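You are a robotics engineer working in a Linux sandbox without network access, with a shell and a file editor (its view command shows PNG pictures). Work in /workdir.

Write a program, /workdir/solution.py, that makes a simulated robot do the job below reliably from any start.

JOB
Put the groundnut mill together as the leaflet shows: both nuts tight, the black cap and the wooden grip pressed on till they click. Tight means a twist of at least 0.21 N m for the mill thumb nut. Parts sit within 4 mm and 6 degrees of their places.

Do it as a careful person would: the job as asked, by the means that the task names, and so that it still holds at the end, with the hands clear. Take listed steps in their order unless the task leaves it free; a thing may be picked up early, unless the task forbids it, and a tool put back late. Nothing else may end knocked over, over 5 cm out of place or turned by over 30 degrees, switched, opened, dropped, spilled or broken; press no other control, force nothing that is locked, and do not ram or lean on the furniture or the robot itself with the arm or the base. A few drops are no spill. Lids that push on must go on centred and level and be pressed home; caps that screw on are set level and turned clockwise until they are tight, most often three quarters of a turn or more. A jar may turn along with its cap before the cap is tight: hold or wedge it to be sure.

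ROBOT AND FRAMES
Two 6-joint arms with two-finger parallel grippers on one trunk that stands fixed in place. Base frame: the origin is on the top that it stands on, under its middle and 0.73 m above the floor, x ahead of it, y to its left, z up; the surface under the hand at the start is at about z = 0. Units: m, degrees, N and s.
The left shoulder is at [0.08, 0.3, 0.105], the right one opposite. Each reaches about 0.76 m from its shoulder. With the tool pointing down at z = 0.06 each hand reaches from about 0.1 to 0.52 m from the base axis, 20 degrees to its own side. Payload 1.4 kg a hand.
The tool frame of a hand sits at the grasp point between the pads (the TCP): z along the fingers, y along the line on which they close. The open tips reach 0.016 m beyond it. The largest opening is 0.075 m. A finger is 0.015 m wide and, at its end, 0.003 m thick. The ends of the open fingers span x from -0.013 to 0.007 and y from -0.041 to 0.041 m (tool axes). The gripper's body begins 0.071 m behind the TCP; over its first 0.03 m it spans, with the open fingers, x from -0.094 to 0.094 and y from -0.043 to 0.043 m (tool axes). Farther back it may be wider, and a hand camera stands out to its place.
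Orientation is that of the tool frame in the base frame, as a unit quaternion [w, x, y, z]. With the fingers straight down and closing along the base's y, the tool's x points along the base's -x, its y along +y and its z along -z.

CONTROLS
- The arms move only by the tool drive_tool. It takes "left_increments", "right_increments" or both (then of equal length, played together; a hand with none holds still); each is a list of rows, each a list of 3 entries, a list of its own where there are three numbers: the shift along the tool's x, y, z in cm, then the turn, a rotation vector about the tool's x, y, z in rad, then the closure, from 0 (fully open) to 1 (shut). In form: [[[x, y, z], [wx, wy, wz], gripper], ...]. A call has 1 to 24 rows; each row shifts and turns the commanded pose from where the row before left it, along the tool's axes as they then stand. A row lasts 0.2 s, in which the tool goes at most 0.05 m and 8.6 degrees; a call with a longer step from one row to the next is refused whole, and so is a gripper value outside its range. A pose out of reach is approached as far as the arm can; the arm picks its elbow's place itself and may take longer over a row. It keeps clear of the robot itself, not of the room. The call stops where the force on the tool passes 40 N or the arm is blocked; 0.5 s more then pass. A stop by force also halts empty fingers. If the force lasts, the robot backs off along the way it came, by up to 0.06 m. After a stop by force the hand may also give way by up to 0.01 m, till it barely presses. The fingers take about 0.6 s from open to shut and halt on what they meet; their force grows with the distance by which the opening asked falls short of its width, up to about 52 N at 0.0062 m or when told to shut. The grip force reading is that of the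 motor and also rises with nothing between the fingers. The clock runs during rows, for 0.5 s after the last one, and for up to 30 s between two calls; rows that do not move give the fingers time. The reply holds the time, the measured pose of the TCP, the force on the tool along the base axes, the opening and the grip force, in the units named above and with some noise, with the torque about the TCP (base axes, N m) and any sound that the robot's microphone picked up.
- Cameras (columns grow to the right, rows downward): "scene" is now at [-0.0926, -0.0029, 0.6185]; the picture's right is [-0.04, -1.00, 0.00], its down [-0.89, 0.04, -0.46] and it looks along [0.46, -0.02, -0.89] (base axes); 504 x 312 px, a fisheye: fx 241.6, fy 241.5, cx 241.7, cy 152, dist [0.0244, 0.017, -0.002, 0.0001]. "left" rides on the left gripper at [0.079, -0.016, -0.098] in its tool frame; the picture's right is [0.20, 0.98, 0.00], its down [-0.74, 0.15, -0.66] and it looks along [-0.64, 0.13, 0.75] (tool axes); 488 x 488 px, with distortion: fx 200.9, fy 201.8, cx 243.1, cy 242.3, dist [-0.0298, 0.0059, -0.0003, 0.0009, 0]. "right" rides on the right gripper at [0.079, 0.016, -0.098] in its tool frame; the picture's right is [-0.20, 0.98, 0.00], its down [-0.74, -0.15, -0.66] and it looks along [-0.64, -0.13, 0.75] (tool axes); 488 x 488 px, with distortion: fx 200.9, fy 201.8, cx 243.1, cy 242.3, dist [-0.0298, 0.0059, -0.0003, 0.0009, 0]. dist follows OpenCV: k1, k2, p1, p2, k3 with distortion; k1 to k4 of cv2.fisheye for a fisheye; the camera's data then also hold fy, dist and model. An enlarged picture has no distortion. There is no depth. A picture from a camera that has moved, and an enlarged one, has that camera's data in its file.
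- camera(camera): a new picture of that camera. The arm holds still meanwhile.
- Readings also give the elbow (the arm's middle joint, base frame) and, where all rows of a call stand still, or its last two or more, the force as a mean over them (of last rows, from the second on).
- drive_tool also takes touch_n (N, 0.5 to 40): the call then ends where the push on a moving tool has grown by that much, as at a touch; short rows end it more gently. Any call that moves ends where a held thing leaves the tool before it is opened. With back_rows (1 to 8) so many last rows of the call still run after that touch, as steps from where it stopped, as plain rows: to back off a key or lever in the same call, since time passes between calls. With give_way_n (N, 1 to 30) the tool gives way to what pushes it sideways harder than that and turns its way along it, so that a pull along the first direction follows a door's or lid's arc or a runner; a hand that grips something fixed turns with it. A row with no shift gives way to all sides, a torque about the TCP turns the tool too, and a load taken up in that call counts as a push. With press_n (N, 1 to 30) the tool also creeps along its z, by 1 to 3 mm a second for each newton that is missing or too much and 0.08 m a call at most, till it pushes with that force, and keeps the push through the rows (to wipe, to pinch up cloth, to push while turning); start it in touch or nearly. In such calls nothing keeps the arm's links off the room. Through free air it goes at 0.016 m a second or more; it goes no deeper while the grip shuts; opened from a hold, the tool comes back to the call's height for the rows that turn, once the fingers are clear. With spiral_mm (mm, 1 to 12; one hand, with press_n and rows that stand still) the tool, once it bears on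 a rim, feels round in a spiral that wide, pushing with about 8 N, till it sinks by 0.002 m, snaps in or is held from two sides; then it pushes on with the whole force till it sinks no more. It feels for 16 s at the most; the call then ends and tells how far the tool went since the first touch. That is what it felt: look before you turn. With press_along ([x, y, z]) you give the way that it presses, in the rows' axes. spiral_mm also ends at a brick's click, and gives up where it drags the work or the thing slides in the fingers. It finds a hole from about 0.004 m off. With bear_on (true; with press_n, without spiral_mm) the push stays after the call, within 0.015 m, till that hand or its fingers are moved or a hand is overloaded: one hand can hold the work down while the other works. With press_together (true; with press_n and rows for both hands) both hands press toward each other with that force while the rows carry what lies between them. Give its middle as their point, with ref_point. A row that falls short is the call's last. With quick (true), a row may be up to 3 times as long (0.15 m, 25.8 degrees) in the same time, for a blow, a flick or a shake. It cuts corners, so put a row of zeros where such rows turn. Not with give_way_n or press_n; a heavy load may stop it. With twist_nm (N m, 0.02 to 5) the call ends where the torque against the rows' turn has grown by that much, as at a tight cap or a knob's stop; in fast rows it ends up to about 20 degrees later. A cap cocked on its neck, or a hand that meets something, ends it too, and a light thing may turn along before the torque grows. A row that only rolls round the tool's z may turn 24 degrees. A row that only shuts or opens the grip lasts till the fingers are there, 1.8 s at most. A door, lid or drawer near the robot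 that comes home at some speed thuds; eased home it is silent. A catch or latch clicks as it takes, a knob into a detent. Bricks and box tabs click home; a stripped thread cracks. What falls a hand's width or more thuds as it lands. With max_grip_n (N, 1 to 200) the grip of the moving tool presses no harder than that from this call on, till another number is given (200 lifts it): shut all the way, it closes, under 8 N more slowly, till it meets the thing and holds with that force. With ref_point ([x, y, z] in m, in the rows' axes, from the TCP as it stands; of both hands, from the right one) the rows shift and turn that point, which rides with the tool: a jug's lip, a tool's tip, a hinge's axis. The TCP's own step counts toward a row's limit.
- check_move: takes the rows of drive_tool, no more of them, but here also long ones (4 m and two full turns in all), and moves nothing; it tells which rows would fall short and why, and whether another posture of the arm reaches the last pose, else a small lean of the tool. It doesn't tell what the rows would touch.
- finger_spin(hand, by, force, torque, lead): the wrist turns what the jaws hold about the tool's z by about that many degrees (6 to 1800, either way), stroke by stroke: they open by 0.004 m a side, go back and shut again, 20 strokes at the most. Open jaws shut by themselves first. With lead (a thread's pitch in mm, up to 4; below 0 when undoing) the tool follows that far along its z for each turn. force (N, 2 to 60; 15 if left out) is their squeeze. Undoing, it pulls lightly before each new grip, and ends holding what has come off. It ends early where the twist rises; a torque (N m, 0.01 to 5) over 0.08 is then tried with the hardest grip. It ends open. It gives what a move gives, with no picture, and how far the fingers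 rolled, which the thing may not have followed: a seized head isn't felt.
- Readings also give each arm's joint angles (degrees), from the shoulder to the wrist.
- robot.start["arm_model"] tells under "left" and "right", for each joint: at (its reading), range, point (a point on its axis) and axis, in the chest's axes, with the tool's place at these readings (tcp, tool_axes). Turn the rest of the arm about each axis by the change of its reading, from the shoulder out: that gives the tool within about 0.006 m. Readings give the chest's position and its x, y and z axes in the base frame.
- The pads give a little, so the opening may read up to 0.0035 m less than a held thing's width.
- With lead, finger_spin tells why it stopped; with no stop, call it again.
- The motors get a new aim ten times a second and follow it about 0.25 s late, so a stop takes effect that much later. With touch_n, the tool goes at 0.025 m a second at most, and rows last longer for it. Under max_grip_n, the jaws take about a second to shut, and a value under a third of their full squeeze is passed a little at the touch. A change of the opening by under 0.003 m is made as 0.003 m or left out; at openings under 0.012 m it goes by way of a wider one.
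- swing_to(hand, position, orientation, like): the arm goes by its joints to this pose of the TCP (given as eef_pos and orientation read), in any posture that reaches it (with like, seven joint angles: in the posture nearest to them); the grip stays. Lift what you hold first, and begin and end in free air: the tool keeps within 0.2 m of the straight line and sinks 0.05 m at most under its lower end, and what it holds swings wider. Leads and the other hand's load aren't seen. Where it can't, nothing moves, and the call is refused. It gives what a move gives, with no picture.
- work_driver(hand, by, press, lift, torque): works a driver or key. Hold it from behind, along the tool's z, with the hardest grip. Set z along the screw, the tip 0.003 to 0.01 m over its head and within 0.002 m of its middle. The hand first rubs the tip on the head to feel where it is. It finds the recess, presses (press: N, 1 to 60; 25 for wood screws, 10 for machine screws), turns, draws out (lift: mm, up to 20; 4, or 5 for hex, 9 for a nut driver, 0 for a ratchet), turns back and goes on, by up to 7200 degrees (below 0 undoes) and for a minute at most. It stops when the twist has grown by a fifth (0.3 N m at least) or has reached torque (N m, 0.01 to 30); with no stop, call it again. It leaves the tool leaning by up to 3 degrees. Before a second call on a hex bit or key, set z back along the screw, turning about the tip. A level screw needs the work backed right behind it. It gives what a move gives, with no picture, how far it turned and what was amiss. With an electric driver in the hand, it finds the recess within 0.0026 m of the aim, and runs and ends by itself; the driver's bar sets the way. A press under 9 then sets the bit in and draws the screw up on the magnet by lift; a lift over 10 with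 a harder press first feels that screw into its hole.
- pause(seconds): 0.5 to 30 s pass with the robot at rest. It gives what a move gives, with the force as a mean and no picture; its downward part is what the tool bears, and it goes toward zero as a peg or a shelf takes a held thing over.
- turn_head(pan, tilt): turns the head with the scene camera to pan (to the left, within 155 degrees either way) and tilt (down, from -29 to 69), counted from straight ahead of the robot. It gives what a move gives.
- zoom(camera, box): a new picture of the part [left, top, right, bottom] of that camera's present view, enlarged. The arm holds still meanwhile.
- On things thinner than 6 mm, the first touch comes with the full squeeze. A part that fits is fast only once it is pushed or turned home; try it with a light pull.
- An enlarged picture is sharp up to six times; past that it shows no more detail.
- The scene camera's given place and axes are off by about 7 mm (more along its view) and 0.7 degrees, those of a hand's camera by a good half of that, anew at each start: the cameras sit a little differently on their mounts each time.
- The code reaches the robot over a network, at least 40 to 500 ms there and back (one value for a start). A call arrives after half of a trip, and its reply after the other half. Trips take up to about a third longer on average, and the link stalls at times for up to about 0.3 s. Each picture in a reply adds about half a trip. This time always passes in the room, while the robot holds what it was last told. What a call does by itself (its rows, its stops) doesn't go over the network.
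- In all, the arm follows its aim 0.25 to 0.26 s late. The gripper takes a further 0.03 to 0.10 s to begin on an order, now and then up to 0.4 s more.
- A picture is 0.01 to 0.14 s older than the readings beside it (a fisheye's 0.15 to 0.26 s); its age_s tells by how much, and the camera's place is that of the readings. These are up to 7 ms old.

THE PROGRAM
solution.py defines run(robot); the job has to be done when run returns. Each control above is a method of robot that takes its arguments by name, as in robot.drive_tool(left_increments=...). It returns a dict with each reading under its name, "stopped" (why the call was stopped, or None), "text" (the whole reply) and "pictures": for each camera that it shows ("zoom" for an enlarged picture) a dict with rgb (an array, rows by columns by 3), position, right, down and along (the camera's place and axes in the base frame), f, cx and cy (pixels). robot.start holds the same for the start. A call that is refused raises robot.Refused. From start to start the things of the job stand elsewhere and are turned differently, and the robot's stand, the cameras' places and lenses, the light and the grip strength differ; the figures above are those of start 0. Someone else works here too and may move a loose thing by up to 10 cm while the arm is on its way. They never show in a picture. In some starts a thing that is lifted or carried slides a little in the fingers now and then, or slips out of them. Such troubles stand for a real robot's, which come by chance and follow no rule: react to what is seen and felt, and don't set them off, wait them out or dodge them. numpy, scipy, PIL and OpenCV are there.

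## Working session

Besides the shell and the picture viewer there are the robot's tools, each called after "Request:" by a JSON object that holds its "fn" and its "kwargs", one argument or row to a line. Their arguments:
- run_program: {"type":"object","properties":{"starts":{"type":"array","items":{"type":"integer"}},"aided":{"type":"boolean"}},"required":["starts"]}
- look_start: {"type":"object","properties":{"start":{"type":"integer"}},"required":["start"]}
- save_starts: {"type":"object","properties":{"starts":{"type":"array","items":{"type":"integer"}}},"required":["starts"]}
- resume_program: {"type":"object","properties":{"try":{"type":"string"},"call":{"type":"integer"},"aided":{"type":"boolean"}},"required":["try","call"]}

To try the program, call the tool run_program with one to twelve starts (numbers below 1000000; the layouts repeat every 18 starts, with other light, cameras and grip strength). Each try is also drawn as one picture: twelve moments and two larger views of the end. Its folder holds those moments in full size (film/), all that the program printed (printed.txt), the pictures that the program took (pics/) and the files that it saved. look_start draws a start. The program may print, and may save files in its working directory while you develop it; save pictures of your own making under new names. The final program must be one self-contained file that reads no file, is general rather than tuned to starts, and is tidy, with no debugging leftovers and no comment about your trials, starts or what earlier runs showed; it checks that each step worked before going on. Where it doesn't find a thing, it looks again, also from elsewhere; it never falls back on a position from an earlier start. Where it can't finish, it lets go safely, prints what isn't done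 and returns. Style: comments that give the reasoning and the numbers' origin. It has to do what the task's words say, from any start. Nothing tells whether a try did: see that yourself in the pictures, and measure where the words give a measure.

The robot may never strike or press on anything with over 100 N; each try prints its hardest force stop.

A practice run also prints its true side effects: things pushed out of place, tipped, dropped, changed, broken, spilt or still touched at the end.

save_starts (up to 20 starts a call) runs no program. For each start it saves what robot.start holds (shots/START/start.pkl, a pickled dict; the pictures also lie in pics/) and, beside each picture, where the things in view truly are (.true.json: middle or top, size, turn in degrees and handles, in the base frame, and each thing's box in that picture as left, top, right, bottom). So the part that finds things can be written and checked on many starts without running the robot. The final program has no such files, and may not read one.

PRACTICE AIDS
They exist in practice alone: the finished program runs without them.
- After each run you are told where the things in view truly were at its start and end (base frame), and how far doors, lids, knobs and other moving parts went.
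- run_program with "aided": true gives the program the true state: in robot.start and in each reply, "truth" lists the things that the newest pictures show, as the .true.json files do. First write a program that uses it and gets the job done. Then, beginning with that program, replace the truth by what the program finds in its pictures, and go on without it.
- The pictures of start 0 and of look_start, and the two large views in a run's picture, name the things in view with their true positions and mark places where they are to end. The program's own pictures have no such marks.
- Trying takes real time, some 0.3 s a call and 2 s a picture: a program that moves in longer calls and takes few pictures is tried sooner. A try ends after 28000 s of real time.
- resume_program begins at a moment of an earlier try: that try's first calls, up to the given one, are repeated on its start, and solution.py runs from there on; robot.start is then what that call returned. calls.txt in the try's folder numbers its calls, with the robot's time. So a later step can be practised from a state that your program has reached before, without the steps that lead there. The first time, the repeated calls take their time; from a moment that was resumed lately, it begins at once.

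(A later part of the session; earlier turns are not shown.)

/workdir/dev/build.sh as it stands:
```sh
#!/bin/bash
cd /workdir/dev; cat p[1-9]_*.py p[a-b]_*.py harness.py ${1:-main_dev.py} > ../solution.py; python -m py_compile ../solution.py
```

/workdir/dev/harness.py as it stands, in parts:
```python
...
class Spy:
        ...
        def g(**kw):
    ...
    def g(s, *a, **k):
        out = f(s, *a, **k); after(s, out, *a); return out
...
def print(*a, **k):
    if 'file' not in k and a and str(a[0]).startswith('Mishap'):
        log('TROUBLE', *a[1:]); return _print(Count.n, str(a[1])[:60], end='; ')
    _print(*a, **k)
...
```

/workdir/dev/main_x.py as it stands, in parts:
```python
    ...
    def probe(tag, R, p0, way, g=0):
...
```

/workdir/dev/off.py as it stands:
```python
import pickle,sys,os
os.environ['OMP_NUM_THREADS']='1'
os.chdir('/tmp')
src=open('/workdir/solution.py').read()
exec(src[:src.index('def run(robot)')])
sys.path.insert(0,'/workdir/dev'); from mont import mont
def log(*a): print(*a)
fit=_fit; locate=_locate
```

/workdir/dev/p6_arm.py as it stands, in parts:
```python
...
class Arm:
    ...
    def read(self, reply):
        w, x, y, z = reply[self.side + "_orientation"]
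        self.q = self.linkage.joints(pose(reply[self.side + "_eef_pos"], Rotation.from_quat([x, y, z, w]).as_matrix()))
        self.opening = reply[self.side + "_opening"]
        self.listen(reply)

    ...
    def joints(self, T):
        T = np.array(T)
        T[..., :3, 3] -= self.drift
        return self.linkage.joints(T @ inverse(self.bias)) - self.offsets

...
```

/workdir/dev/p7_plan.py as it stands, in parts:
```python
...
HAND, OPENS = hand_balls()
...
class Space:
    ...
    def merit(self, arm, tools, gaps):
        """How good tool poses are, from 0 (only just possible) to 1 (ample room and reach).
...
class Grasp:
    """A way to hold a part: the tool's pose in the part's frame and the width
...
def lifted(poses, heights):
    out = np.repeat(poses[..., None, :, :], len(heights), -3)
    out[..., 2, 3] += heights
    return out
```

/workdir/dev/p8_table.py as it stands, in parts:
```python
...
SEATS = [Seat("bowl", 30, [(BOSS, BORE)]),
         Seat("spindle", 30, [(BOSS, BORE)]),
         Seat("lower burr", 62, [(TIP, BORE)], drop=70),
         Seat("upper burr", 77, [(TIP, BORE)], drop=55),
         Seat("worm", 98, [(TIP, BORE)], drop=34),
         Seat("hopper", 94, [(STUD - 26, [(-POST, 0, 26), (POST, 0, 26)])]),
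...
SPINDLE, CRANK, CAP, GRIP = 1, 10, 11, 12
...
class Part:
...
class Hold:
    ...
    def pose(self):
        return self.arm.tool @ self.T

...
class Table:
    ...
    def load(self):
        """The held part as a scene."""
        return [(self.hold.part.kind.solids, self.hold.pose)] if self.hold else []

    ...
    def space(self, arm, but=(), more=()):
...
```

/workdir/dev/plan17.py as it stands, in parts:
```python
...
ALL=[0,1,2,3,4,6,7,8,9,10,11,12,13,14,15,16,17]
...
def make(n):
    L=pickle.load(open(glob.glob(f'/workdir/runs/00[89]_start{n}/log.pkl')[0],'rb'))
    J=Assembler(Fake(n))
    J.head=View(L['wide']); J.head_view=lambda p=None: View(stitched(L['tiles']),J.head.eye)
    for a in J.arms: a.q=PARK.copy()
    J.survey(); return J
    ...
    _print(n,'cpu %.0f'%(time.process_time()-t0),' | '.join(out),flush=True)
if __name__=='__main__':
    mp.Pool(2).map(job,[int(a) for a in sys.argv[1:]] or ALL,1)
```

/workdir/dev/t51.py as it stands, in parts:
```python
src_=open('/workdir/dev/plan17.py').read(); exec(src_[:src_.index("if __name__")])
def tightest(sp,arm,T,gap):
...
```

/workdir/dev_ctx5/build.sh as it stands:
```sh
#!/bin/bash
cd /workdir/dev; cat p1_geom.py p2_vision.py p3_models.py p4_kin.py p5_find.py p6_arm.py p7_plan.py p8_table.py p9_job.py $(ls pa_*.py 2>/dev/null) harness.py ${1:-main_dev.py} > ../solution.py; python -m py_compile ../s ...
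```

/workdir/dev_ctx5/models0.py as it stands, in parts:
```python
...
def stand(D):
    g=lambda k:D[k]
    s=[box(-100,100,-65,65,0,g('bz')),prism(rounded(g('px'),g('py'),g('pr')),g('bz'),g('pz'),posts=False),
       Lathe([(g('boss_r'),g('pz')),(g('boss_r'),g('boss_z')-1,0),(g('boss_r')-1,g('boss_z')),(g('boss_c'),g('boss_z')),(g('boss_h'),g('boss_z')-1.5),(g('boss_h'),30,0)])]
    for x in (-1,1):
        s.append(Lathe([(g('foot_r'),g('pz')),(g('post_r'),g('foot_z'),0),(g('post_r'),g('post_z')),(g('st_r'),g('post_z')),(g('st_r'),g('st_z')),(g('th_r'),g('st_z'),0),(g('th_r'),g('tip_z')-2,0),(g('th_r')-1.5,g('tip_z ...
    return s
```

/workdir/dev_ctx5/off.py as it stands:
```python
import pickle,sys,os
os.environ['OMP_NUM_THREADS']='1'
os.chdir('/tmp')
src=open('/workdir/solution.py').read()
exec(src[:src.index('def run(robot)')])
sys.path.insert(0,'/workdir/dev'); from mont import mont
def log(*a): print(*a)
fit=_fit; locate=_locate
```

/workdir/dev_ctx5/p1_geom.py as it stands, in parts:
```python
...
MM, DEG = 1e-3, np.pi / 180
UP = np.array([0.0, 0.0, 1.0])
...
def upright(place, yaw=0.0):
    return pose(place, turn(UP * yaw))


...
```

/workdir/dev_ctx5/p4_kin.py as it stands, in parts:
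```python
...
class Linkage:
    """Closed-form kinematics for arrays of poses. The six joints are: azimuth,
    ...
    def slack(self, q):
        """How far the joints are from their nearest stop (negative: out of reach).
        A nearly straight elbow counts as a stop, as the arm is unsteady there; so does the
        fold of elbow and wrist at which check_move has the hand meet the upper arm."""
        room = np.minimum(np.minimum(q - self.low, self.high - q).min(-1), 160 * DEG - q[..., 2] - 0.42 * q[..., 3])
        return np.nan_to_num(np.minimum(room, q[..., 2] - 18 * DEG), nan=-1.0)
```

```bash
cd /workdir/dev; cat > t55.py <<'E'
exec(open('/workdir/dev/off.py').read())
rec=pickle.load(open('/workdir/runs/035_start14/probe.pkl','rb'))
from collections import Counter
print(Counter((r[0],r[3]) for r in rec))
# guard's hand: capsules (a,b,r) in tool axes; obstacle: capsule
def segd(a,b,c,d):
    s=np.linspace(0,1,25)[:,None,None]; P=a+s*(b-a)
    t=np.clip(((P-c)@(d-c))/max((d-c)@(d-c),1e-9),0,1)[...,None]
    return np.linalg.norm(P-c-t*(d-c),axis=-1).min(0)
def clouds(T,gap):
    return HAND[:,:3]@T[:,:3,:3].transpose(0,2,1)+T[:,None,:3,3]+OPENS[:,None]*(T[:,:3,1]*gap)[:,None]
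for tag,why,c,d in (('park',' the other arm',(80,275,105),(80,325,105)),('park'," the robot's body",(60,300,0),(60,300,30)),('tuck'," the robot's body",(60,300,0),(60,300,30)),('tuck',' the other arm',(40,275,105),(40,325,105)),('trunk'," the robot's body",(0,0,0),(0,0,30))):
    R=[r for r in rec if r[0]==tag and r[3]==why]
    if not R: continue
    T=np.array([r[2] for r in R]); c=np.array(c)*MM; d=np.array(d)*MM
    for gap in (0.0,0.04,0.075):
        P=clouds(T,gap)
        def res(x):
            c_,d_=x[:3],x[3:6]
            t=np.clip(((P-c_)@(d_-c_))/max((d_-c_)@(d_-c_),1e-9),0,1)[...,None]
            D=np.linalg.norm(P-c_-t*(d_-c_),axis=-1)-HAND[:,3]
            return np.r_[(D.min(1)-x[6])/MM,(x[:6]-np.r_[c,d])/0.015]
        x=least_squares(res,np.r_[c,d,0.05],loss='soft_l1',f_scale=3).x; r=res(x)[:-6]
        print(tag,why,len(R),gap,x*1000,'res',np.percentile(r,[2,10,50,90,98]))
E
python t55.py
```

```text
Counter({('trunk', " the robot's body"): 173, ('park', " the robot's body"): 94, ('tuck', " the robot's body"): 92, ('park', ' the other arm'): 90, ('tuck', ' the other arm'): 40})
park  the other arm 90 0.0 [159.46 255.97 136.91  37.82 202.82 135.82  -2.24] res [-10.42  -6.    -0.06   7.57  11.61]
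park  the other arm 90 0.04 [ 70.25 321.46  97.28  69.37 326.89 101.92  82.12] res [-16.46 -11.07   0.36   8.58  14.98]
park  the other arm 90 0.075 [ 70.24 304.31 100.19  71.69 302.74  97.72  59.47] res [-4.15 -3.17 -0.22  3.41 16.91]
park  the robot's body 94 0.0 [209.09 279.83  30.37  40.95  89.13 157.2   -7.84] res [-7.11 -3.69 -0.29  5.19 17.04]
park  the robot's body 94 0.04 [ 24.24 284.77  57.18  78.79 228.6   54.89  38.32] res [-17.79 -12.88   0.76  13.15  68.61]
park  the robot's body 94 0.075 [ 20.12 280.87  32.61  59.23 231.91  43.91  46.25] res [-8.14 -3.91  0.05  3.58 62.58]
tuck  the robot's body 92 0.0 [118.84 302.    46.64 114.66 207.28  48.43  19.48] res [-21.84 -12.72   0.21  13.86  30.29]
tuck  the robot's body 92 0.04 [118.15 286.66  68.74 112.5  173.57  54.96   1.31] res [-6.81 -5.6  -0.23  6.58 16.02]
tuck  the robot's body 92 0.075 [ 60.59 299.17  40.99  62.05 230.49  39.07  43.81] res [-8.94 -2.96 -0.08  2.6   5.19]
tuck  the other arm 40 0.0 [ 48.4  295.06 172.5   20.95 340.59  63.81  55.12] res [-27.73 -22.57  -0.23  13.26  21.24]
tuck  the other arm 40 0.04 [ 56.59 272.1  159.95  82.85 305.84 105.41  26.37] res [-12.4   -6.82  -0.4   10.63  19.33]
tuck  the other arm 40 0.075 [ 51.16 285.96  77.11   0.62 300.38 215.93  45.96] res [-4.86 -2.72 -0.08  4.2   4.98]
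trunk  the robot's body 173 0.0 [-3.45 -5.21  0.17  3.75 -1.54 63.73 66.96] res [-42.74 -27.15   0.31  12.56  24.96]
trunk  the robot's body 173 0.04 [ 12.64  -0.4   35.02 -10.52   0.73  77.39  55.45] res [-33.32 -16.86   0.48  11.88  26.81]
trunk  the robot's body 173 0.075 [ 25.6    1.67  38.92 -53.68  -6.29 185.85  29.45] res [-26.55  -6.22  -0.23   8.4   16.11]
```

```bash
cd /workdir/dev; cat > t56.py <<'E'
exec(open('/workdir/dev/off.py').read())
rec=pickle.load(open('/workdir/runs/035_start14/probe.pkl','rb'))
S=pickle.load(open('/workdir/shots/14/start.pkl','rb'))
LK=[Linkage(S['arm_model'][s],np.array(S['chest position'])) for s in ('left','right')]
print(LK[0].base,LK[0].shoulder,LK[0].offset*1000)
def clouds(T,gap=0.075):
    return HAND[:,:3]@T[:,:3,:3].transpose(0,2,1)+T[:,None,:3,3]+OPENS[:,None]*(T[:,:3,1]*gap)[:,None]
def boxd(P,lo,hi): return np.linalg.norm(np.maximum(np.maximum(lo-P,P-hi),0),axis=-1)
def capd(P,c,d):
    t=np.clip(((P-c)@(d-c))/max((d-c)@(d-c),1e-9),0,1)[...,None]; return np.linalg.norm(P-c-t*(d-c),axis=-1)
def model(x,T,tag):
    P=clouds(T); s=1 if tag!='tuck' else -1
    sh=np.array([0.06+s*0.02,0.3,0.105]); el=sh+0.264*np.array([-0.64,0,0.77] if s>0 else [-0.34,-0.06,0.94])
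    m={'plate':boxd(P,np.array([0.06-x[0],0.3-x[1],-1]),np.array([0.06+x[0],0.3+x[1],x[2]]))-x[3],
       'base':capd(P,np.array([0.06,0.3,0]),np.array([0.06,0.3,x[4]]))-x[5],
       'shoulder':capd(P,sh-[0,x[6],0],sh+[0,x[6],0])-x[7],'upper':capd(P,sh,el)-x[8],
       'foot':np.hypot(np.maximum(np.hypot(P[...,0]-x[9],P[...,1])-x[10],0),np.maximum(P[...,2]-x[11],0))-x[3],
       'pole':capd(P,np.array([x[12],0,0]),np.array([x[12],0,1]))-x[13]}
    return {k:(v-HAND[:,3]).min(1) for k,v in m.items()}
G={t:np.array([r[2] for r in rec if r[0]==t]) for t in ('park','tuck','trunk')}
x0=np.array([35,100,20,20,50,55,15,55,45,0,40,30,-20,45])*MM
def res(x): return np.concatenate([np.min(list(model(x,G[t],t).values()),0)/MM for t in G]+[(x-x0)/0.015])
x=least_squares(res,x0,loss='soft_l1',f_scale=2,x_scale=0.01).x; print(x*1000)
for t in G:
    m=model(x,G[t],t); r=np.min(list(m.values()),0)/MM; who=np.argmin(list(m.values()),0); print(t,np.percentile(r,[2,10,50,90,98]),np.bincount(who))
for name,p in (('14',(164,291,9)),('10',(142,233,9)),('16',(178,269,22))):
  for tag in ('park','tuck'):
    out=[]
    for h in range(40,170,10):
      for t in (12,22,28,34,39,43):
       for sl in (0,):
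        T=(pose(np.array(p)*MM-[0,0,p[2]*MM])@Grasp((0,0,p[2]),h,t,56,slant=sl).tool)[None]; q=LK[1].joints(T)
        if LK[1].slack(q)[0]>4*DEG:
            m=model(x,T,tag); k=min(m,key=lambda k:m[k][0]); out.append((round(float(m[k][0])*1000),h,t,k))
    print(name,tag,sorted(out)[::-1][:4])
E
python t56.py
```

```text
[0.06 0.3  0.06] [0.02 0.1 ] [ 43.99   0.06 166.28]
[ 10.39  76.41  36.94  35.1   78.74  37.77   2.8   49.85  40.69  -2.34  21.01  38.28 -10.96   6.79]
park [-9.52 -4.82 -0.47  3.07  5.36] [87  0 81  7  8  1]
tuck [-13.5   -2.52   0.26   4.32   7.58] [96  2 21 11  1  1]
trunk [-18.87  -6.53   0.06  10.28  17.24] [  0   0   0   0 116  57]
14 park [(-21, 120, 43, 'shoulder'), (-25, 60, 34, 'shoulder'), (-26, 110, 43, 'shoulder'), (-26, 70, 34, 'shoulder')]
14 tuck [(15, 120, 43, 'plate'), (11, 110, 43, 'shoulder'), (10, 120, 39, 'shoulder'), (8, 110, 39, 'shoulder')]
10 park [(14, 150, 43, 'plate'), (8, 150, 39, 'shoulder'), (7, 140, 43, 'plate'), (5, 140, 39, 'plate')]
10 tuck [(14, 150, 43, 'plate'), (12, 150, 39, 'plate'), (7, 140, 43, 'plate'), (5, 140, 39, 'plate')]
16 park [(5, 130, 43, 'shoulder'), (-2, 120, 43, 'shoulder'), (-8, 110, 43, 'shoulder'), (-9, 120, 39, 'shoulder')]
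16 tuck [(29, 130, 43, 'plate'), (26, 120, 43, 'plate'), (25, 120, 39, 'plate'), (25, 110, 43, 'plate')]
```

```bash
cd /workdir/dev; cat >> t56.py <<'E'
T=G['trunk']; P=clouds(T)
for c,d,r0 in (((0,0,0),(0,0,40),55),):
    D=capd(P,np.array(c)*MM,np.array(d)*MM)-HAND[:,3]
    D2=capd(P,np.array([-.02,0,0]),np.array([-.02,0,1]))-HAND[:,3]
    rows=sorted((int(D[i].argmin()),int(D[i].min()*1000),int(D2[i].argmin()),int(D2[i].min()*1000),(P[i,D[i].argmin()]*1000).astype(int).tolist(),(P[i,D2[i].argmin()]*1000).astype(int).tolist()) for i in range(len(T)))
    for r in rows[::3]: print(r,(HAND[r[0],:3]*1000).astype(int))
E
python t56.py | tail -60
```

```text
16 park [(5, 130, 43, 'shoulder'), (-2, 120, 43, 'shoulder'), (-8, 110, 43, 'shoulder'), (-9, 120, 39, 'shoulder')]
16 tuck [(29, 130, 43, 'plate'), (26, 120, 43, 'plate'), (25, 120, 39, 'plate'), (25, 110, 43, 'plate')]
(1, 45, 41, 32, [32, -23, 66], [22, -18, 139]) [-2  1 13]
(1, 49, 41, 38, [44, -8, 66], [32, 3, 137]) [-2  1 13]
(1, 102, 44, 12, [26, -65, 117], [0, -18, 232]) [-2  1 13]
(2, 78, 40, 13, [8, 26, 116], [2, 15, 188]) [ 3 -1 13]
(2, 94, 58, 4, [45, 37, 116], [-1, 8, 245]) [ 3 -1 13]
(3, 46, 37, 35, [40, -9, 67], [29, -4, 160]) [ 3  1 13]
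(3, 46, 41, 38, [29, 29, 66], [19, 35, 139]) [ 3  1 13]
(3, 48, 41, 36, [39, -18, 66], [29, -10, 138]) [ 3  1 13]
(3, 56, 41, 22, [-2, 52, 66], [-8, 34, 137]) [ 3  1 13]
(3, 71, 60, 17, [72, -12, 0], [11, -24, 135]) [ 3  1 13]
(3, 76, 39, 10, [17, -13, 116], [4, 2, 193]) [ 3  1 13]
(3, 78, 37, 7, [6, -25, 116], [1, -2, 207]) [ 3  1 13]
(3, 79, 39, 14, [26, 3, 117], [7, -6, 195]) [ 3  1 13]
(3, 80, 39, 11, [-2, -33, 116], [-8, -22, 195]) [ 3  1 13]
(3, 82, 35, 0, [-8, -34, 117], [-13, -11, 227]) [ 3  1 13]
(3, 90, 60, 20, [52, -9, 116], [-47, -32, 225]) [ 3  1 13]
(3, 99, 60, 14, [-27, 98, 27], [-6, 33, 160]) [ 3  1 13]
(5, 51, 41, 31, [17, -40, 72], [8, -35, 138]) [-9  2  7]
(5, 98, 35, 11, [40, -43, 122], [0, 16, 190]) [-9  2  7]
(11, 113, 44, 2, [61, -46, 128], [-1, -4, 205]) [-15   3   0]
(15, 57, 56, 15, [38, 29, 78], [23, -26, 241]) [3 3 0]
(15, 64, 60, 15, [56, 41, 40], [7, -25, 151]) [3 3 0]
(16, 65, 44, 28, [64, -26, 59], [-7, -42, 149]) [-24  -4 -11]
(17, 52, 43, 46, [19, -55, 35], [39, -18, 128]) [-24   4 -11]
(20, 53, 59, -2, [58, -12, 22], [-21, 19, 122]) [  2  -4 -11]
(22, 51, 34, 54, [59, -6, 52], [48, 3, 109]) [-35  -7 -24]
(23, 52, 35, 60, [58, -15, 54], [54, -8, 112]) [-35   7 -24]
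(25, 50, 41, 43, [25, -46, 65], [8, -49, 99]) [-18   7 -24]
(26, 52, 59, 21, [56, -9, 62], [-54, 27, 106]) [ -1  -7 -24]
(27, 51, 39, 44, [9, -56, 59], [8, -51, 104]) [ -1   7 -24]
(27, 53, 41, 56, [49, 29, 63], [44, 27, 98]) [ -1   7 -24]
(29, 48, 35, 45, [39, 36, 69], [21, 43, 96]) [-54  10 -40]
(29, 51, 35, 47, [54, -5, 73], [41, 2, 103]) [-54  10 -40]
(29, 53, 35, 19, [-31, -47, 73], [-28, -32, 103]) [-54  10 -40]
(29, 60, 35, 31, [41, -28, 92], [21, -18, 117]) [-54  10 -40]
(31, 49, 37, 61, [53, 22, 60], [45, 37, 87]) [-29  10 -40]
(31, 50, 39, 64, [59, 13, 53], [57, 13, 72]) [-29  10 -40]
(33, 49, 39, 62, [60, -6, 50], [55, 12, 77]) [ -3  10 -40]
(33, 51, 41, 65, [59, 19, 51], [57, 15, 69]) [ -3  10 -40]
(33, 54, 41, 66, [59, -28, 51], [55, -27, 70]) [ -3  10 -40]
(33, 54, 60, 42, [62, 16, 51], [8, -57, 123]) [ -3  10 -40]
(33, 55, 60, 40, [24, 61, 52], [34, -31, 121]) [ -3  10 -40]
(34, 66, 42, 40, [29, -27, 109], [15, -44, 133]) [-82 -12 -59]
(35, 45, 35, 57, [51, 2, 69], [51, 2, 69]) [-82  12 -59]
(35, 54, 35, 54, [41, -29, 85], [41, -29, 85]) [-82  12 -59]
(40, 53, 40, 63, [43, 44, 66], [43, 44, 66]) [ -4 -12 -59]
(41, 51, 41, 63, [48, -34, 66], [48, -34, 66]) [ -4  12 -59]
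(41, 54, 39, 70, [65, 8, 60], [59, 28, 76]) [ -4  12 -59]
(41, 54, 41, 66, [46, 45, 61], [46, 45, 61]) [ -4  12 -59]
(41, 54, 41, 72, [66, 7, 56], [66, 7, 56]) [ -4  12 -59]
(41, 68, 41, 73, [56, -42, 83], [56, -42, 83]) [ -4  12 -59]
(59, 26, 59, 28, [30, 2, 77], [30, 2, 77]) [  84  -16 -111]
(59, 42, 59, -1, [-1, 9, 103], [-1, 9, 103]) [  84  -16 -111]
(59, 107, 56, -12, [-62, -8, 153], [-9, 21, 278]) [  84  -16 -111]
(60, 48, 60, 49, [51, 4, 87], [51, 4, 87]) [  84   16 -111]
(60, 55, 60, 40, [37, -26, 103], [37, -26, 103]) [  84   16 -111]
(60, 83, 60, 20, [20, -12, 142], [20, -12, 142]) [  84   16 -111]
(60, 96, 60, 15, [14, 15, 156], [14, 15, 156]) [  84   16 -111]
```

```bash
cd /workdir/dev; ./build.sh; cat > t57.py <<'E'
src17=open('/workdir/dev/plan17.py').read(); exec(src17[:src17.index("if __name__")])
seen=set()
for n in ALL:
    J=make(n); key=tuple(np.round(J.stand[:2,3]/0.012).astype(int))
    if key in seen: continue
    seen.add(key)
    J.loose=[p for p in J.loose if p.name=='holder']; J.fitted=[Part(s.name,J.stand@s.place) for s in SEATS[:CRANK]]
    print(n,J.stand[:2,3]*1000)
    tilts=(12,22,28,34,39,43,50,57)
    gs=[Grasp((x,0,7),h,t,13.6) for x in (30,55) for h in (0,180) for t in tilts]
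    for arm in J.arms:
        sp=J.space(arm); row=[]
        for yaw in range(-180,180,15):
            T=upright(J.stand[:3,3]+0.192*UP,yaw*DEG)
            tools=lifted(T@np.array([g.tool for g in gs]),[0,0.035])
            m=sp.merit(arm,tools,0.024).min(1); m=m.reshape(2,2,-1)
            row.append('%d:%s'%(yaw,''.join(str(int(np.clip(m[:,h,:6].max(),0,0.99)*10)) for h in (0,1))))
        print('  ',arm.side[0],' '.join(row))
E
python t57.py
```

```text
SURVEY [354.95  21.31] [('holder', [420, -188]), ('bowl', [403, 285]), ('hopper', [218, 272]), ('crank', [477, 87]), ('bridge', [127, 89]), ('nut', [453, -315]), ('nut', [347, -144]), ('upper burr', [245, -177]), ('lower burr', [154, -38]), ('collar', [246, -284]), ('worm', [387, -263]), ('cap', [257, -98]), ('spindle', [420, -188])]
TRUTH []
0 [354.95  21.31]
   l -180:09 -165:00 -150:00 -135:00 -120:00 -105:00 -90:90 -75:90 -60:90 -45:90 -30:90 -15:90 0:90 15:20 30:00 45:00 60:00 75:00 90:09 105:09 120:09 135:09 150:09 165:09
   r -180:07 -165:09 -150:09 -135:09 -120:09 -105:09 -90:09 -75:00 -60:00 -45:00 -30:00 -15:00 0:80 15:90 30:90 45:90 60:90 75:90 90:90 105:00 120:00 135:00 150:00 165:00
SURVEY [361.76  20.86] [('holder', [469, -196]), ('bowl', [414, 247]), ('hopper', [224, 295]), ('crank', [487, 0]), ('bridge', [204, 54]), ('nut', [473, -114]), ('nut', [322, -134]), ('grip', [366, -192]), ('upper burr', [113, 110]), ('lower burr', [194, -158]), ('collar', [636, -237]), ('worm', [471, -309]), ('cap', [240, -289]), ('spindle', [469, -196])]
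TRUTH []
SURVEY [400.13  62.7 ] [('holder', [466, -217]), ('bowl', [536, 314]), ('hopper', [224, 254]), ('crank', [515, 27]), ('bridge', [241, 101]), ('nut', [479, 216]), ('nut', [297, -45]), ('grip', [87, -143]), ('upper burr', [128, 31]), ('lower burr', [222, -101]), ('collar', [487, -106]), ('worm', [402, 235]), ('cap', [297, -134]), ('spindle', [466, -217])]
TRUTH []
2 [400.13  62.7 ]
   l -180:09 -165:05 -150:00 -135:00 -120:00 -105:00 -90:40 -75:90 -60:90 -45:90 -30:90 -15:90 0:90 15:90 30:00 45:00 60:00 75:00 90:00 105:09 120:09 135:09 150:09 165:09
   r -180:00 -165:09 -150:09 -135:09 -120:09 -105:09 -90:04 -75:00 -60:00 -45:00 -30:00 -15:00 0:00 15:00 30:00 45:30 60:10 75:00 90:00 105:00 120:00 135:00 150:00 165:00
SURVEY [415.06 112.71] [('holder', [500, -86]), ('bowl', [483, 337]), ('hopper', [306, 363]), ('crank', [528, 49]), ('bridge', [233, 213]), ('nut', [376, -191]), ('nut', [579, -200]), ('grip', [501, -205]), ('upper burr', [195, -21]), ('lower burr', [324, -56]), ('collar', [419, -104]), ('worm', [293, 112]), ('cap', [426, -202]), ('spindle', [500, -86])]
TRUTH []
3 [415.06 112.71]
   l -180:09 -165:09 -150:00 -135:00 -120:00 -105:00 -90:00 -75:90 -60:90 -45:90 -30:90 -15:90 0:90 15:90 30:30 45:00 60:00 75:00 90:00 105:08 120:09 135:09 150:09 165:09
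   r -180:00 -165:00 -150:09 -135:09 -120:09 -105:09 -90:00 -75:00 -60:00 -45:00 -30:00 -15:00 0:00 15:00 30:00 45:00 60:00 75:00 90:00 105:00 120:00 135:00 150:00 165:00
SURVEY [362.4   15.29] [('holder', [476, -180]), ('bowl', [416, 243]), ('hopper', [250, 252]), ('crank', [496, 39]), ('bridge', [168, 134]), ('nut', [365, -129]), ('nut', [248, -3]), ('grip', [483, -77]), ('upper burr', [399, -280]), ('lower burr', [307, -259]), ('collar', [77, -39]), ('worm', [235, -96]), ('cap', [189, -229]), ('spindle', [476, -180])]
TRUTH []
4 [362.4   15.29]
   l -180:09 -165:00 -150:00 -135:00 -120:00 -105:00 -90:90 -75:90 -60:90 -45:90 -30:90 -15:90 0:90 15:00 30:00 45:00 60:00 75:00 90:09 105:09 120:09 135:09 150:09 165:09
   r -180:08 -165:09 -150:09 -135:09 -120:09 -105:09 -90:09 -75:00 -60:00 -45:00 -30:00 -15:00 0:90 15:90 30:90 45:90 60:90 75:90 90:80 105:00 120:00 135:00 150:00 165:00
SURVEY [410.07  70.42] [('holder', [536, -144]), ('bowl', [440, 329]), ('hopper', [216, 229]), ('crank', [374, -78]), ('bridge', [184, 49]), ('nut', [273, -125]), ('nut', [111, -24]), ('grip', [107, -100]), ('upper burr', [581, -283]), ('lower burr', [253, -57]), ('collar', [357, -138]), ('worm', [467, -95]), ('cap', [416, -218]), ('spindle', [536, -144])]
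TRUTH []
6 [410.07  70.42]
   l -180:09 -165:07 -150:00 -135:00 -120:00 -105:00 -90:10 -75:90 -60:90 -45:90 -30:90 -15:90 0:90 15:90 30:00 45:00 60:00 75:00 90:00 105:09 120:09 135:09 150:09 165:09
   r -180:00 -165:09 -150:09 -135:09 -120:09 -105:09 -90:00 -75:00 -60:00 -45:00 -30:00 -15:00 0:00 15:00 30:00 45:00 60:00 75:00 90:00 105:00 120:00 135:00 150:00 165:00
SURVEY [389.02  58.38] [('holder', [514, -127]), ('bowl', [471, 316]), ('hopper', [233, 291]), ('crank', [512, 144]), ('bridge', [151, 88]), ('nut', [570, -282]), ('nut', [232, -135]), ('grip', [326, -202]), ('upper burr', [151, -26]), ('lower burr', [329, -105]), ('collar', [444, -107]), ('worm', [442, -154]), ('cap', [274, -256]), ('spindle', [514, -127])]
TRUTH []
7 [389.02  58.38]
   l -180:09 -165:03 -150:00 -135:00 -120:00 -105:00 -90:70 -75:90 -60:90 -45:90 -30:90 -15:90 0:90 15:90 30:00 45:00 60:00 75:00 90:00 105:09 120:09 135:09 150:09 165:09
   r -180:00 -165:09 -150:09 -135:09 -120:09 -105:09 -90:07 -75:00 -60:00 -45:00 -30:00 -15:00 0:00 15:00 30:70 45:80 60:90 75:00 90:00 105:00 120:00 135:00 150:00 165:00
SURVEY [413.27  73.64] [('holder', [534, -115]), ('bowl', [492, 287]), ('hopper', [228, 272]), ('crank', [556, 92]), ('bridge', [229, -10]), ('nut', [447, -87]), ('nut', [424, -182]), ('grip', [517, -221]), ('upper burr', [213, -147]), ('lower burr', [207, 108]), ('collar', [368, -197]), ('worm', [507, 45]), ('cap', [305, -204]), ('spindle', [534, -115])]
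TRUTH []
SURVEY [358.66  29.3 ] [('holder', [389, -235]), ('bowl', [431, 289]), ('hopper', [262, 279]), ('crank', [406, 178]), ('bridge', [156, 6]), ('nut', [478, 62]), ('nut', [266, -280]), ('grip', [289, -172]), ('upper burr', [399, -124]), ('lower burr', [120, -136]), ('collar', [270, -108]), ('worm', [189, 136]), ('cap', [496, -277]), ('spindle', [389, -235])]
TRUTH []
SURVEY [405.21 269.72] [('holder', [523, 28]), ('bowl', [463, 532]), ('hopper', [157, 475]), ('crank', [458, 416]), ('bridge', [233, 329]), ('nut', [531, 114]), ('nut', [308, 103]), ('grip', [86, 114]), ('upper burr', [205, 248]), ('lower burr', [232, 158]), ('collar', [223, 37]), ('worm', [405, -20]), ('cap', [201, -19]), ('spindle', [523, 28])]
TRUTH []
10 [405.21 269.72]
   l -180:09 -165:09 -150:09 -135:04 -120:00 -105:00 -90:00 -75:00 -60:90 -45:90 -30:90 -15:90 0:90 15:90 30:90 45:90 60:10 75:00 90:00 105:00 120:00 135:09 150:09 165:09
   r -180:00 -165:00 -150:00 -135:00 -120:00 -105:00 -90:00 -75:00 -60:00 -45:00 -30:00 -15:00 0:00 15:00 30:00 45:00 60:00 75:00 90:00 105:00 120:00 135:00 150:00 165:00
SURVEY [409.89  19.99] [('holder', [449, -272]), ('bowl', [419, 241]), ('hopper', [194, 200]), ('crank', [533, 57]), ('bridge', [150, 42]), ('nut', [472, -147]), ('nut', [372, -266]), ('grip', [244, -22]), ('upper burr', [245, -276]), ('lower burr', [183, -172]), ('collar', [305, 39]), ('worm', [302, -103]), ('cap', [551, -61]), ('spindle', [449, -272])]
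TRUTH []
11 [409.89  19.99]
   l -180:09 -165:00 -150:00 -135:00 -120:00 -105:00 -90:00 -75:80 -60:90 -45:90 -30:90 -15:90 0:90 15:00 30:00 45:00 60:00 75:00 90:00 105:09 120:09 135:09 150:09 165:09
   r -180:09 -165:09 -150:09 -135:09 -120:09 -105:09 -90:01 -75:00 -60:00 -45:00 -30:00 -15:00 0:00 15:90 30:80 45:80 60:90 75:50 90:00 105:00 120:00 135:00 150:00 165:00
SURVEY [400.35  76.6 ] [('holder', [526, -104]), ('bowl', [469, 334]), ('hopper', [213, 307]), ('crank', [511, 179]), ('bridge', [224, 90]), ('nut', [610, -198]), ('nut', [104, 32]), ('grip', [268, -30]), ('upper burr', [247, -159]), ('lower burr', [339, -190]), ('collar', [488, -214]), ('worm', [320, -103]), ('cap', [414, -120]), ('spindle', [526, -104])]
TRUTH []
12 [400.35  76.6 ]
   l -180:09 -165:07 -150:00 -135:00 -120:00 -105:00 -90:40 -75:90 -60:90 -45:90 -30:90 -15:90 0:90 15:90 30:00 45:00 60:00 75:00 90:00 105:09 120:09 135:09 150:09 165:09
   r -180:00 -165:09 -150:09 -135:09 -120:09 -105:09 -90:03 -75:00 -60:00 -45:00 -30:00 -15:00 0:00 15:00 30:00 45:00 60:00 75:00 90:00 105:00 120:00 135:00 150:00 165:00
SURVEY [410.49 105.78] [('holder', [489, -65]), ('bowl', [503, 339]), ('hopper', [301, 330]), ('crank', [566, 157]), ('bridge', [286, 142]), ('nut', [407, -66]), ('nut', [176, -103]), ('grip', [278, -108]), ('upper burr', [359, -141]), ('lower burr', [129, 50]), ('collar', [593, -220]), ('worm', [215, 77]), ('cap', [311, -229]), ('spindle', [489, -65])]
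TRUTH []
13 [410.49 105.78]
   l -180:09 -165:09 -150:00 -135:00 -120:00 -105:00 -90:00 -75:90 -60:90 -45:90 -30:90 -15:90 0:90 15:90 30:20 45:00 60:00 75:00 90:00 105:09 120:09 135:09 150:09 165:09
   r -180:00 -165:01 -150:09 -135:09 -120:09 -105:09 -90:00 -75:00 -60:00 -45:00 -30:00 -15:00 0:00 15:00 30:00 45:00 60:00 75:00 90:00 105:00 120:00 135:00 150:00 165:00
SURVEY [400.58 275.04] [('holder', [508, 31]), ('bowl', [389, 520]), ('hopper', [208, 500]), ('crank', [534, 276]), ('bridge', [253, 186]), ('nut', [342, 44]), ('nut', [392, 104]), ('grip', [597, -59]), ('upper burr', [335, -30]), ('lower burr', [161, 297]), ('collar', [501, 155]), ('worm', [299, 315]), ('cap', [317, 94]), ('spindle', [508, 31])]
TRUTH []
14 [400.58 275.04]
   l -180:09 -165:09 -150:09 -135:05 -120:00 -105:00 -90:00 -75:00 -60:90 -45:90 -30:90 -15:90 0:90 15:90 30:90 45:90 60:20 75:00 90:00 105:00 120:00 135:09 150:09 165:09
   r -180:00 -165:00 -150:00 -135:00 -120:00 -105:00 -90:00 -75:00 -60:00 -45:00 -30:00 -15:00 0:00 15:00 30:00 45:00 60:00 75:00 90:00 105:00 120:00 135:00 150:00 165:00
SURVEY [403.44  72.89] [('holder', [450, -168]), ('bowl', [516, 315]), ('hopper', [230, 300]), ('crank', [541, 102]), ('bridge', [210, 87]), ('nut', [550, -150]), ('nut', [536, -27]), ('grip', [297, -223]), ('upper burr', [162, -175]), ('lower burr', [251, -67]), ('collar', [457, -87]), ('worm', [279, 71]), ('cap', [393, -75]), ('spindle', [450, -168])]
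TRUTH []
SURVEY [413.63 262.68] [('holder', [441, 58]), ('bowl', [421, 497]), ('hopper', [212, 486]), ('crank', [533, 309]), ('bridge', [301, 266]), ('nut', [203, 217]), ('nut', [405, -49]), ('grip', [277, -13]), ('upper burr', [299, 87]), ('lower burr', [188, 102]), ('collar', [538, 130]), ('worm', [178, 269]), ('cap', [189, -4]), ('spindle', [442, 58])]
TRUTH []
SURVEY [401.63  46.44] [('holder', [503, -127]), ('bowl', [495, 246]), ('hopper', [299, 278]), ('crank', [533, 78]), ('bridge', [191, 0]), ('nut', [523, -227]), ('nut', [272, -121]), ('grip', [234, -174]), ('upper burr', [274, -262]), ('lower burr', [372, -248]), ('collar', [296, -50]), ('worm', [169, -174]), ('cap', [398, -138]), ('spindle', [503, -127])]
TRUTH []
17 [401.63  46.44]
   l -180:09 -165:02 -150:00 -135:00 -120:00 -105:00 -90:40 -75:90 -60:90 -45:90 -30:90 -15:90 0:90 15:60 30:00 45:00 60:00 75:00 90:00 105:09 120:09 135:09 150:09 165:09
   r -180:02 -165:09 -150:09 -135:09 -120:09 -105:09 -90:04 -75:00 -60:00 -45:00 -30:00 -15:00 0:00 15:00 30:80 45:80 60:80 75:00 90:00 105:00 120:00 135:00 150:00 165:00
```

```bash
cd /workdir; grep -n -m2 "TROUBLE" runs/033_start4/log.txt | cut -c1-200; grep -B9 -m1 "TROUBLE.*\(slip\|left the\|stopped on\)" runs/033_start4/log.txt | grep -v "   sag\|learn" | sed 's/  */ /g' | cut -c1-260; echo; for s in 2 3 4 8 10 14 15 16; do echo "$s: $(grep "see_hold" runs/033_start$s/log.txt | awk '{n=$1; if(n==p && !(n in S)){S[n]=1; printf "%s%s ", n, $3}; p=n}' | cut -c1-330)"; done; grep -h "HEX" runs/033*/log.txt
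```

```text
361:[140] TROUBLE the worm is not where it was
481:[191] TROUBLE the hopper has slipped out of the fingers
[188] drive l 2 [251.1 196.4 46. ] F [-2 0 3] M [0.02 0.06 0.03] o 33.4 g 0 
[189] drive l 2 [250.3 195. 45.5] F [-2 3 0] M [-0.04 0.03 0.02] o 33.4 g 0 
[190] drive l 1 [250.7 197.4 46. ] F [-2 2 2] M [0.19 0.05 0.09] o 5.1 g 59 
[191] drive l 7 [245.9 197.2 103.1] F [ 1 0 -5] M [-0.09 -0.07 -0.05] o 0.9 g 58 
[191] TROUBLE the hopper has slipped out of the fingers

2: [176]worm [219]bridge [388]nut [813]grip [817]grip [821]grip 
3: [197]worm [244]bridge 
4: [29]bowl [67]spindle [85]lower 
8: [202]lower [284]worm [298]worm [676]crank 
10: 
14: 
15: [67]spindle [71]spindle [75]spindle [77]spindle [79]spindle 
16: [74]spindle [225]hopper [228]hopper [244]hopper [275]bridge [277]bridge [320]nut [322]nut [326]nut [443]nut 
[551]   HEX 16 [404, 271, 124] yaw -45 tilt 0
[657]   HEX 9 [407, 72, 124] yaw -52 tilt 0
[532]   HEX 52 [404, 120, 124] yaw -67 tilt 1
[654]   HEX 54 [405, 70, 124] yaw -66 tilt 0
```

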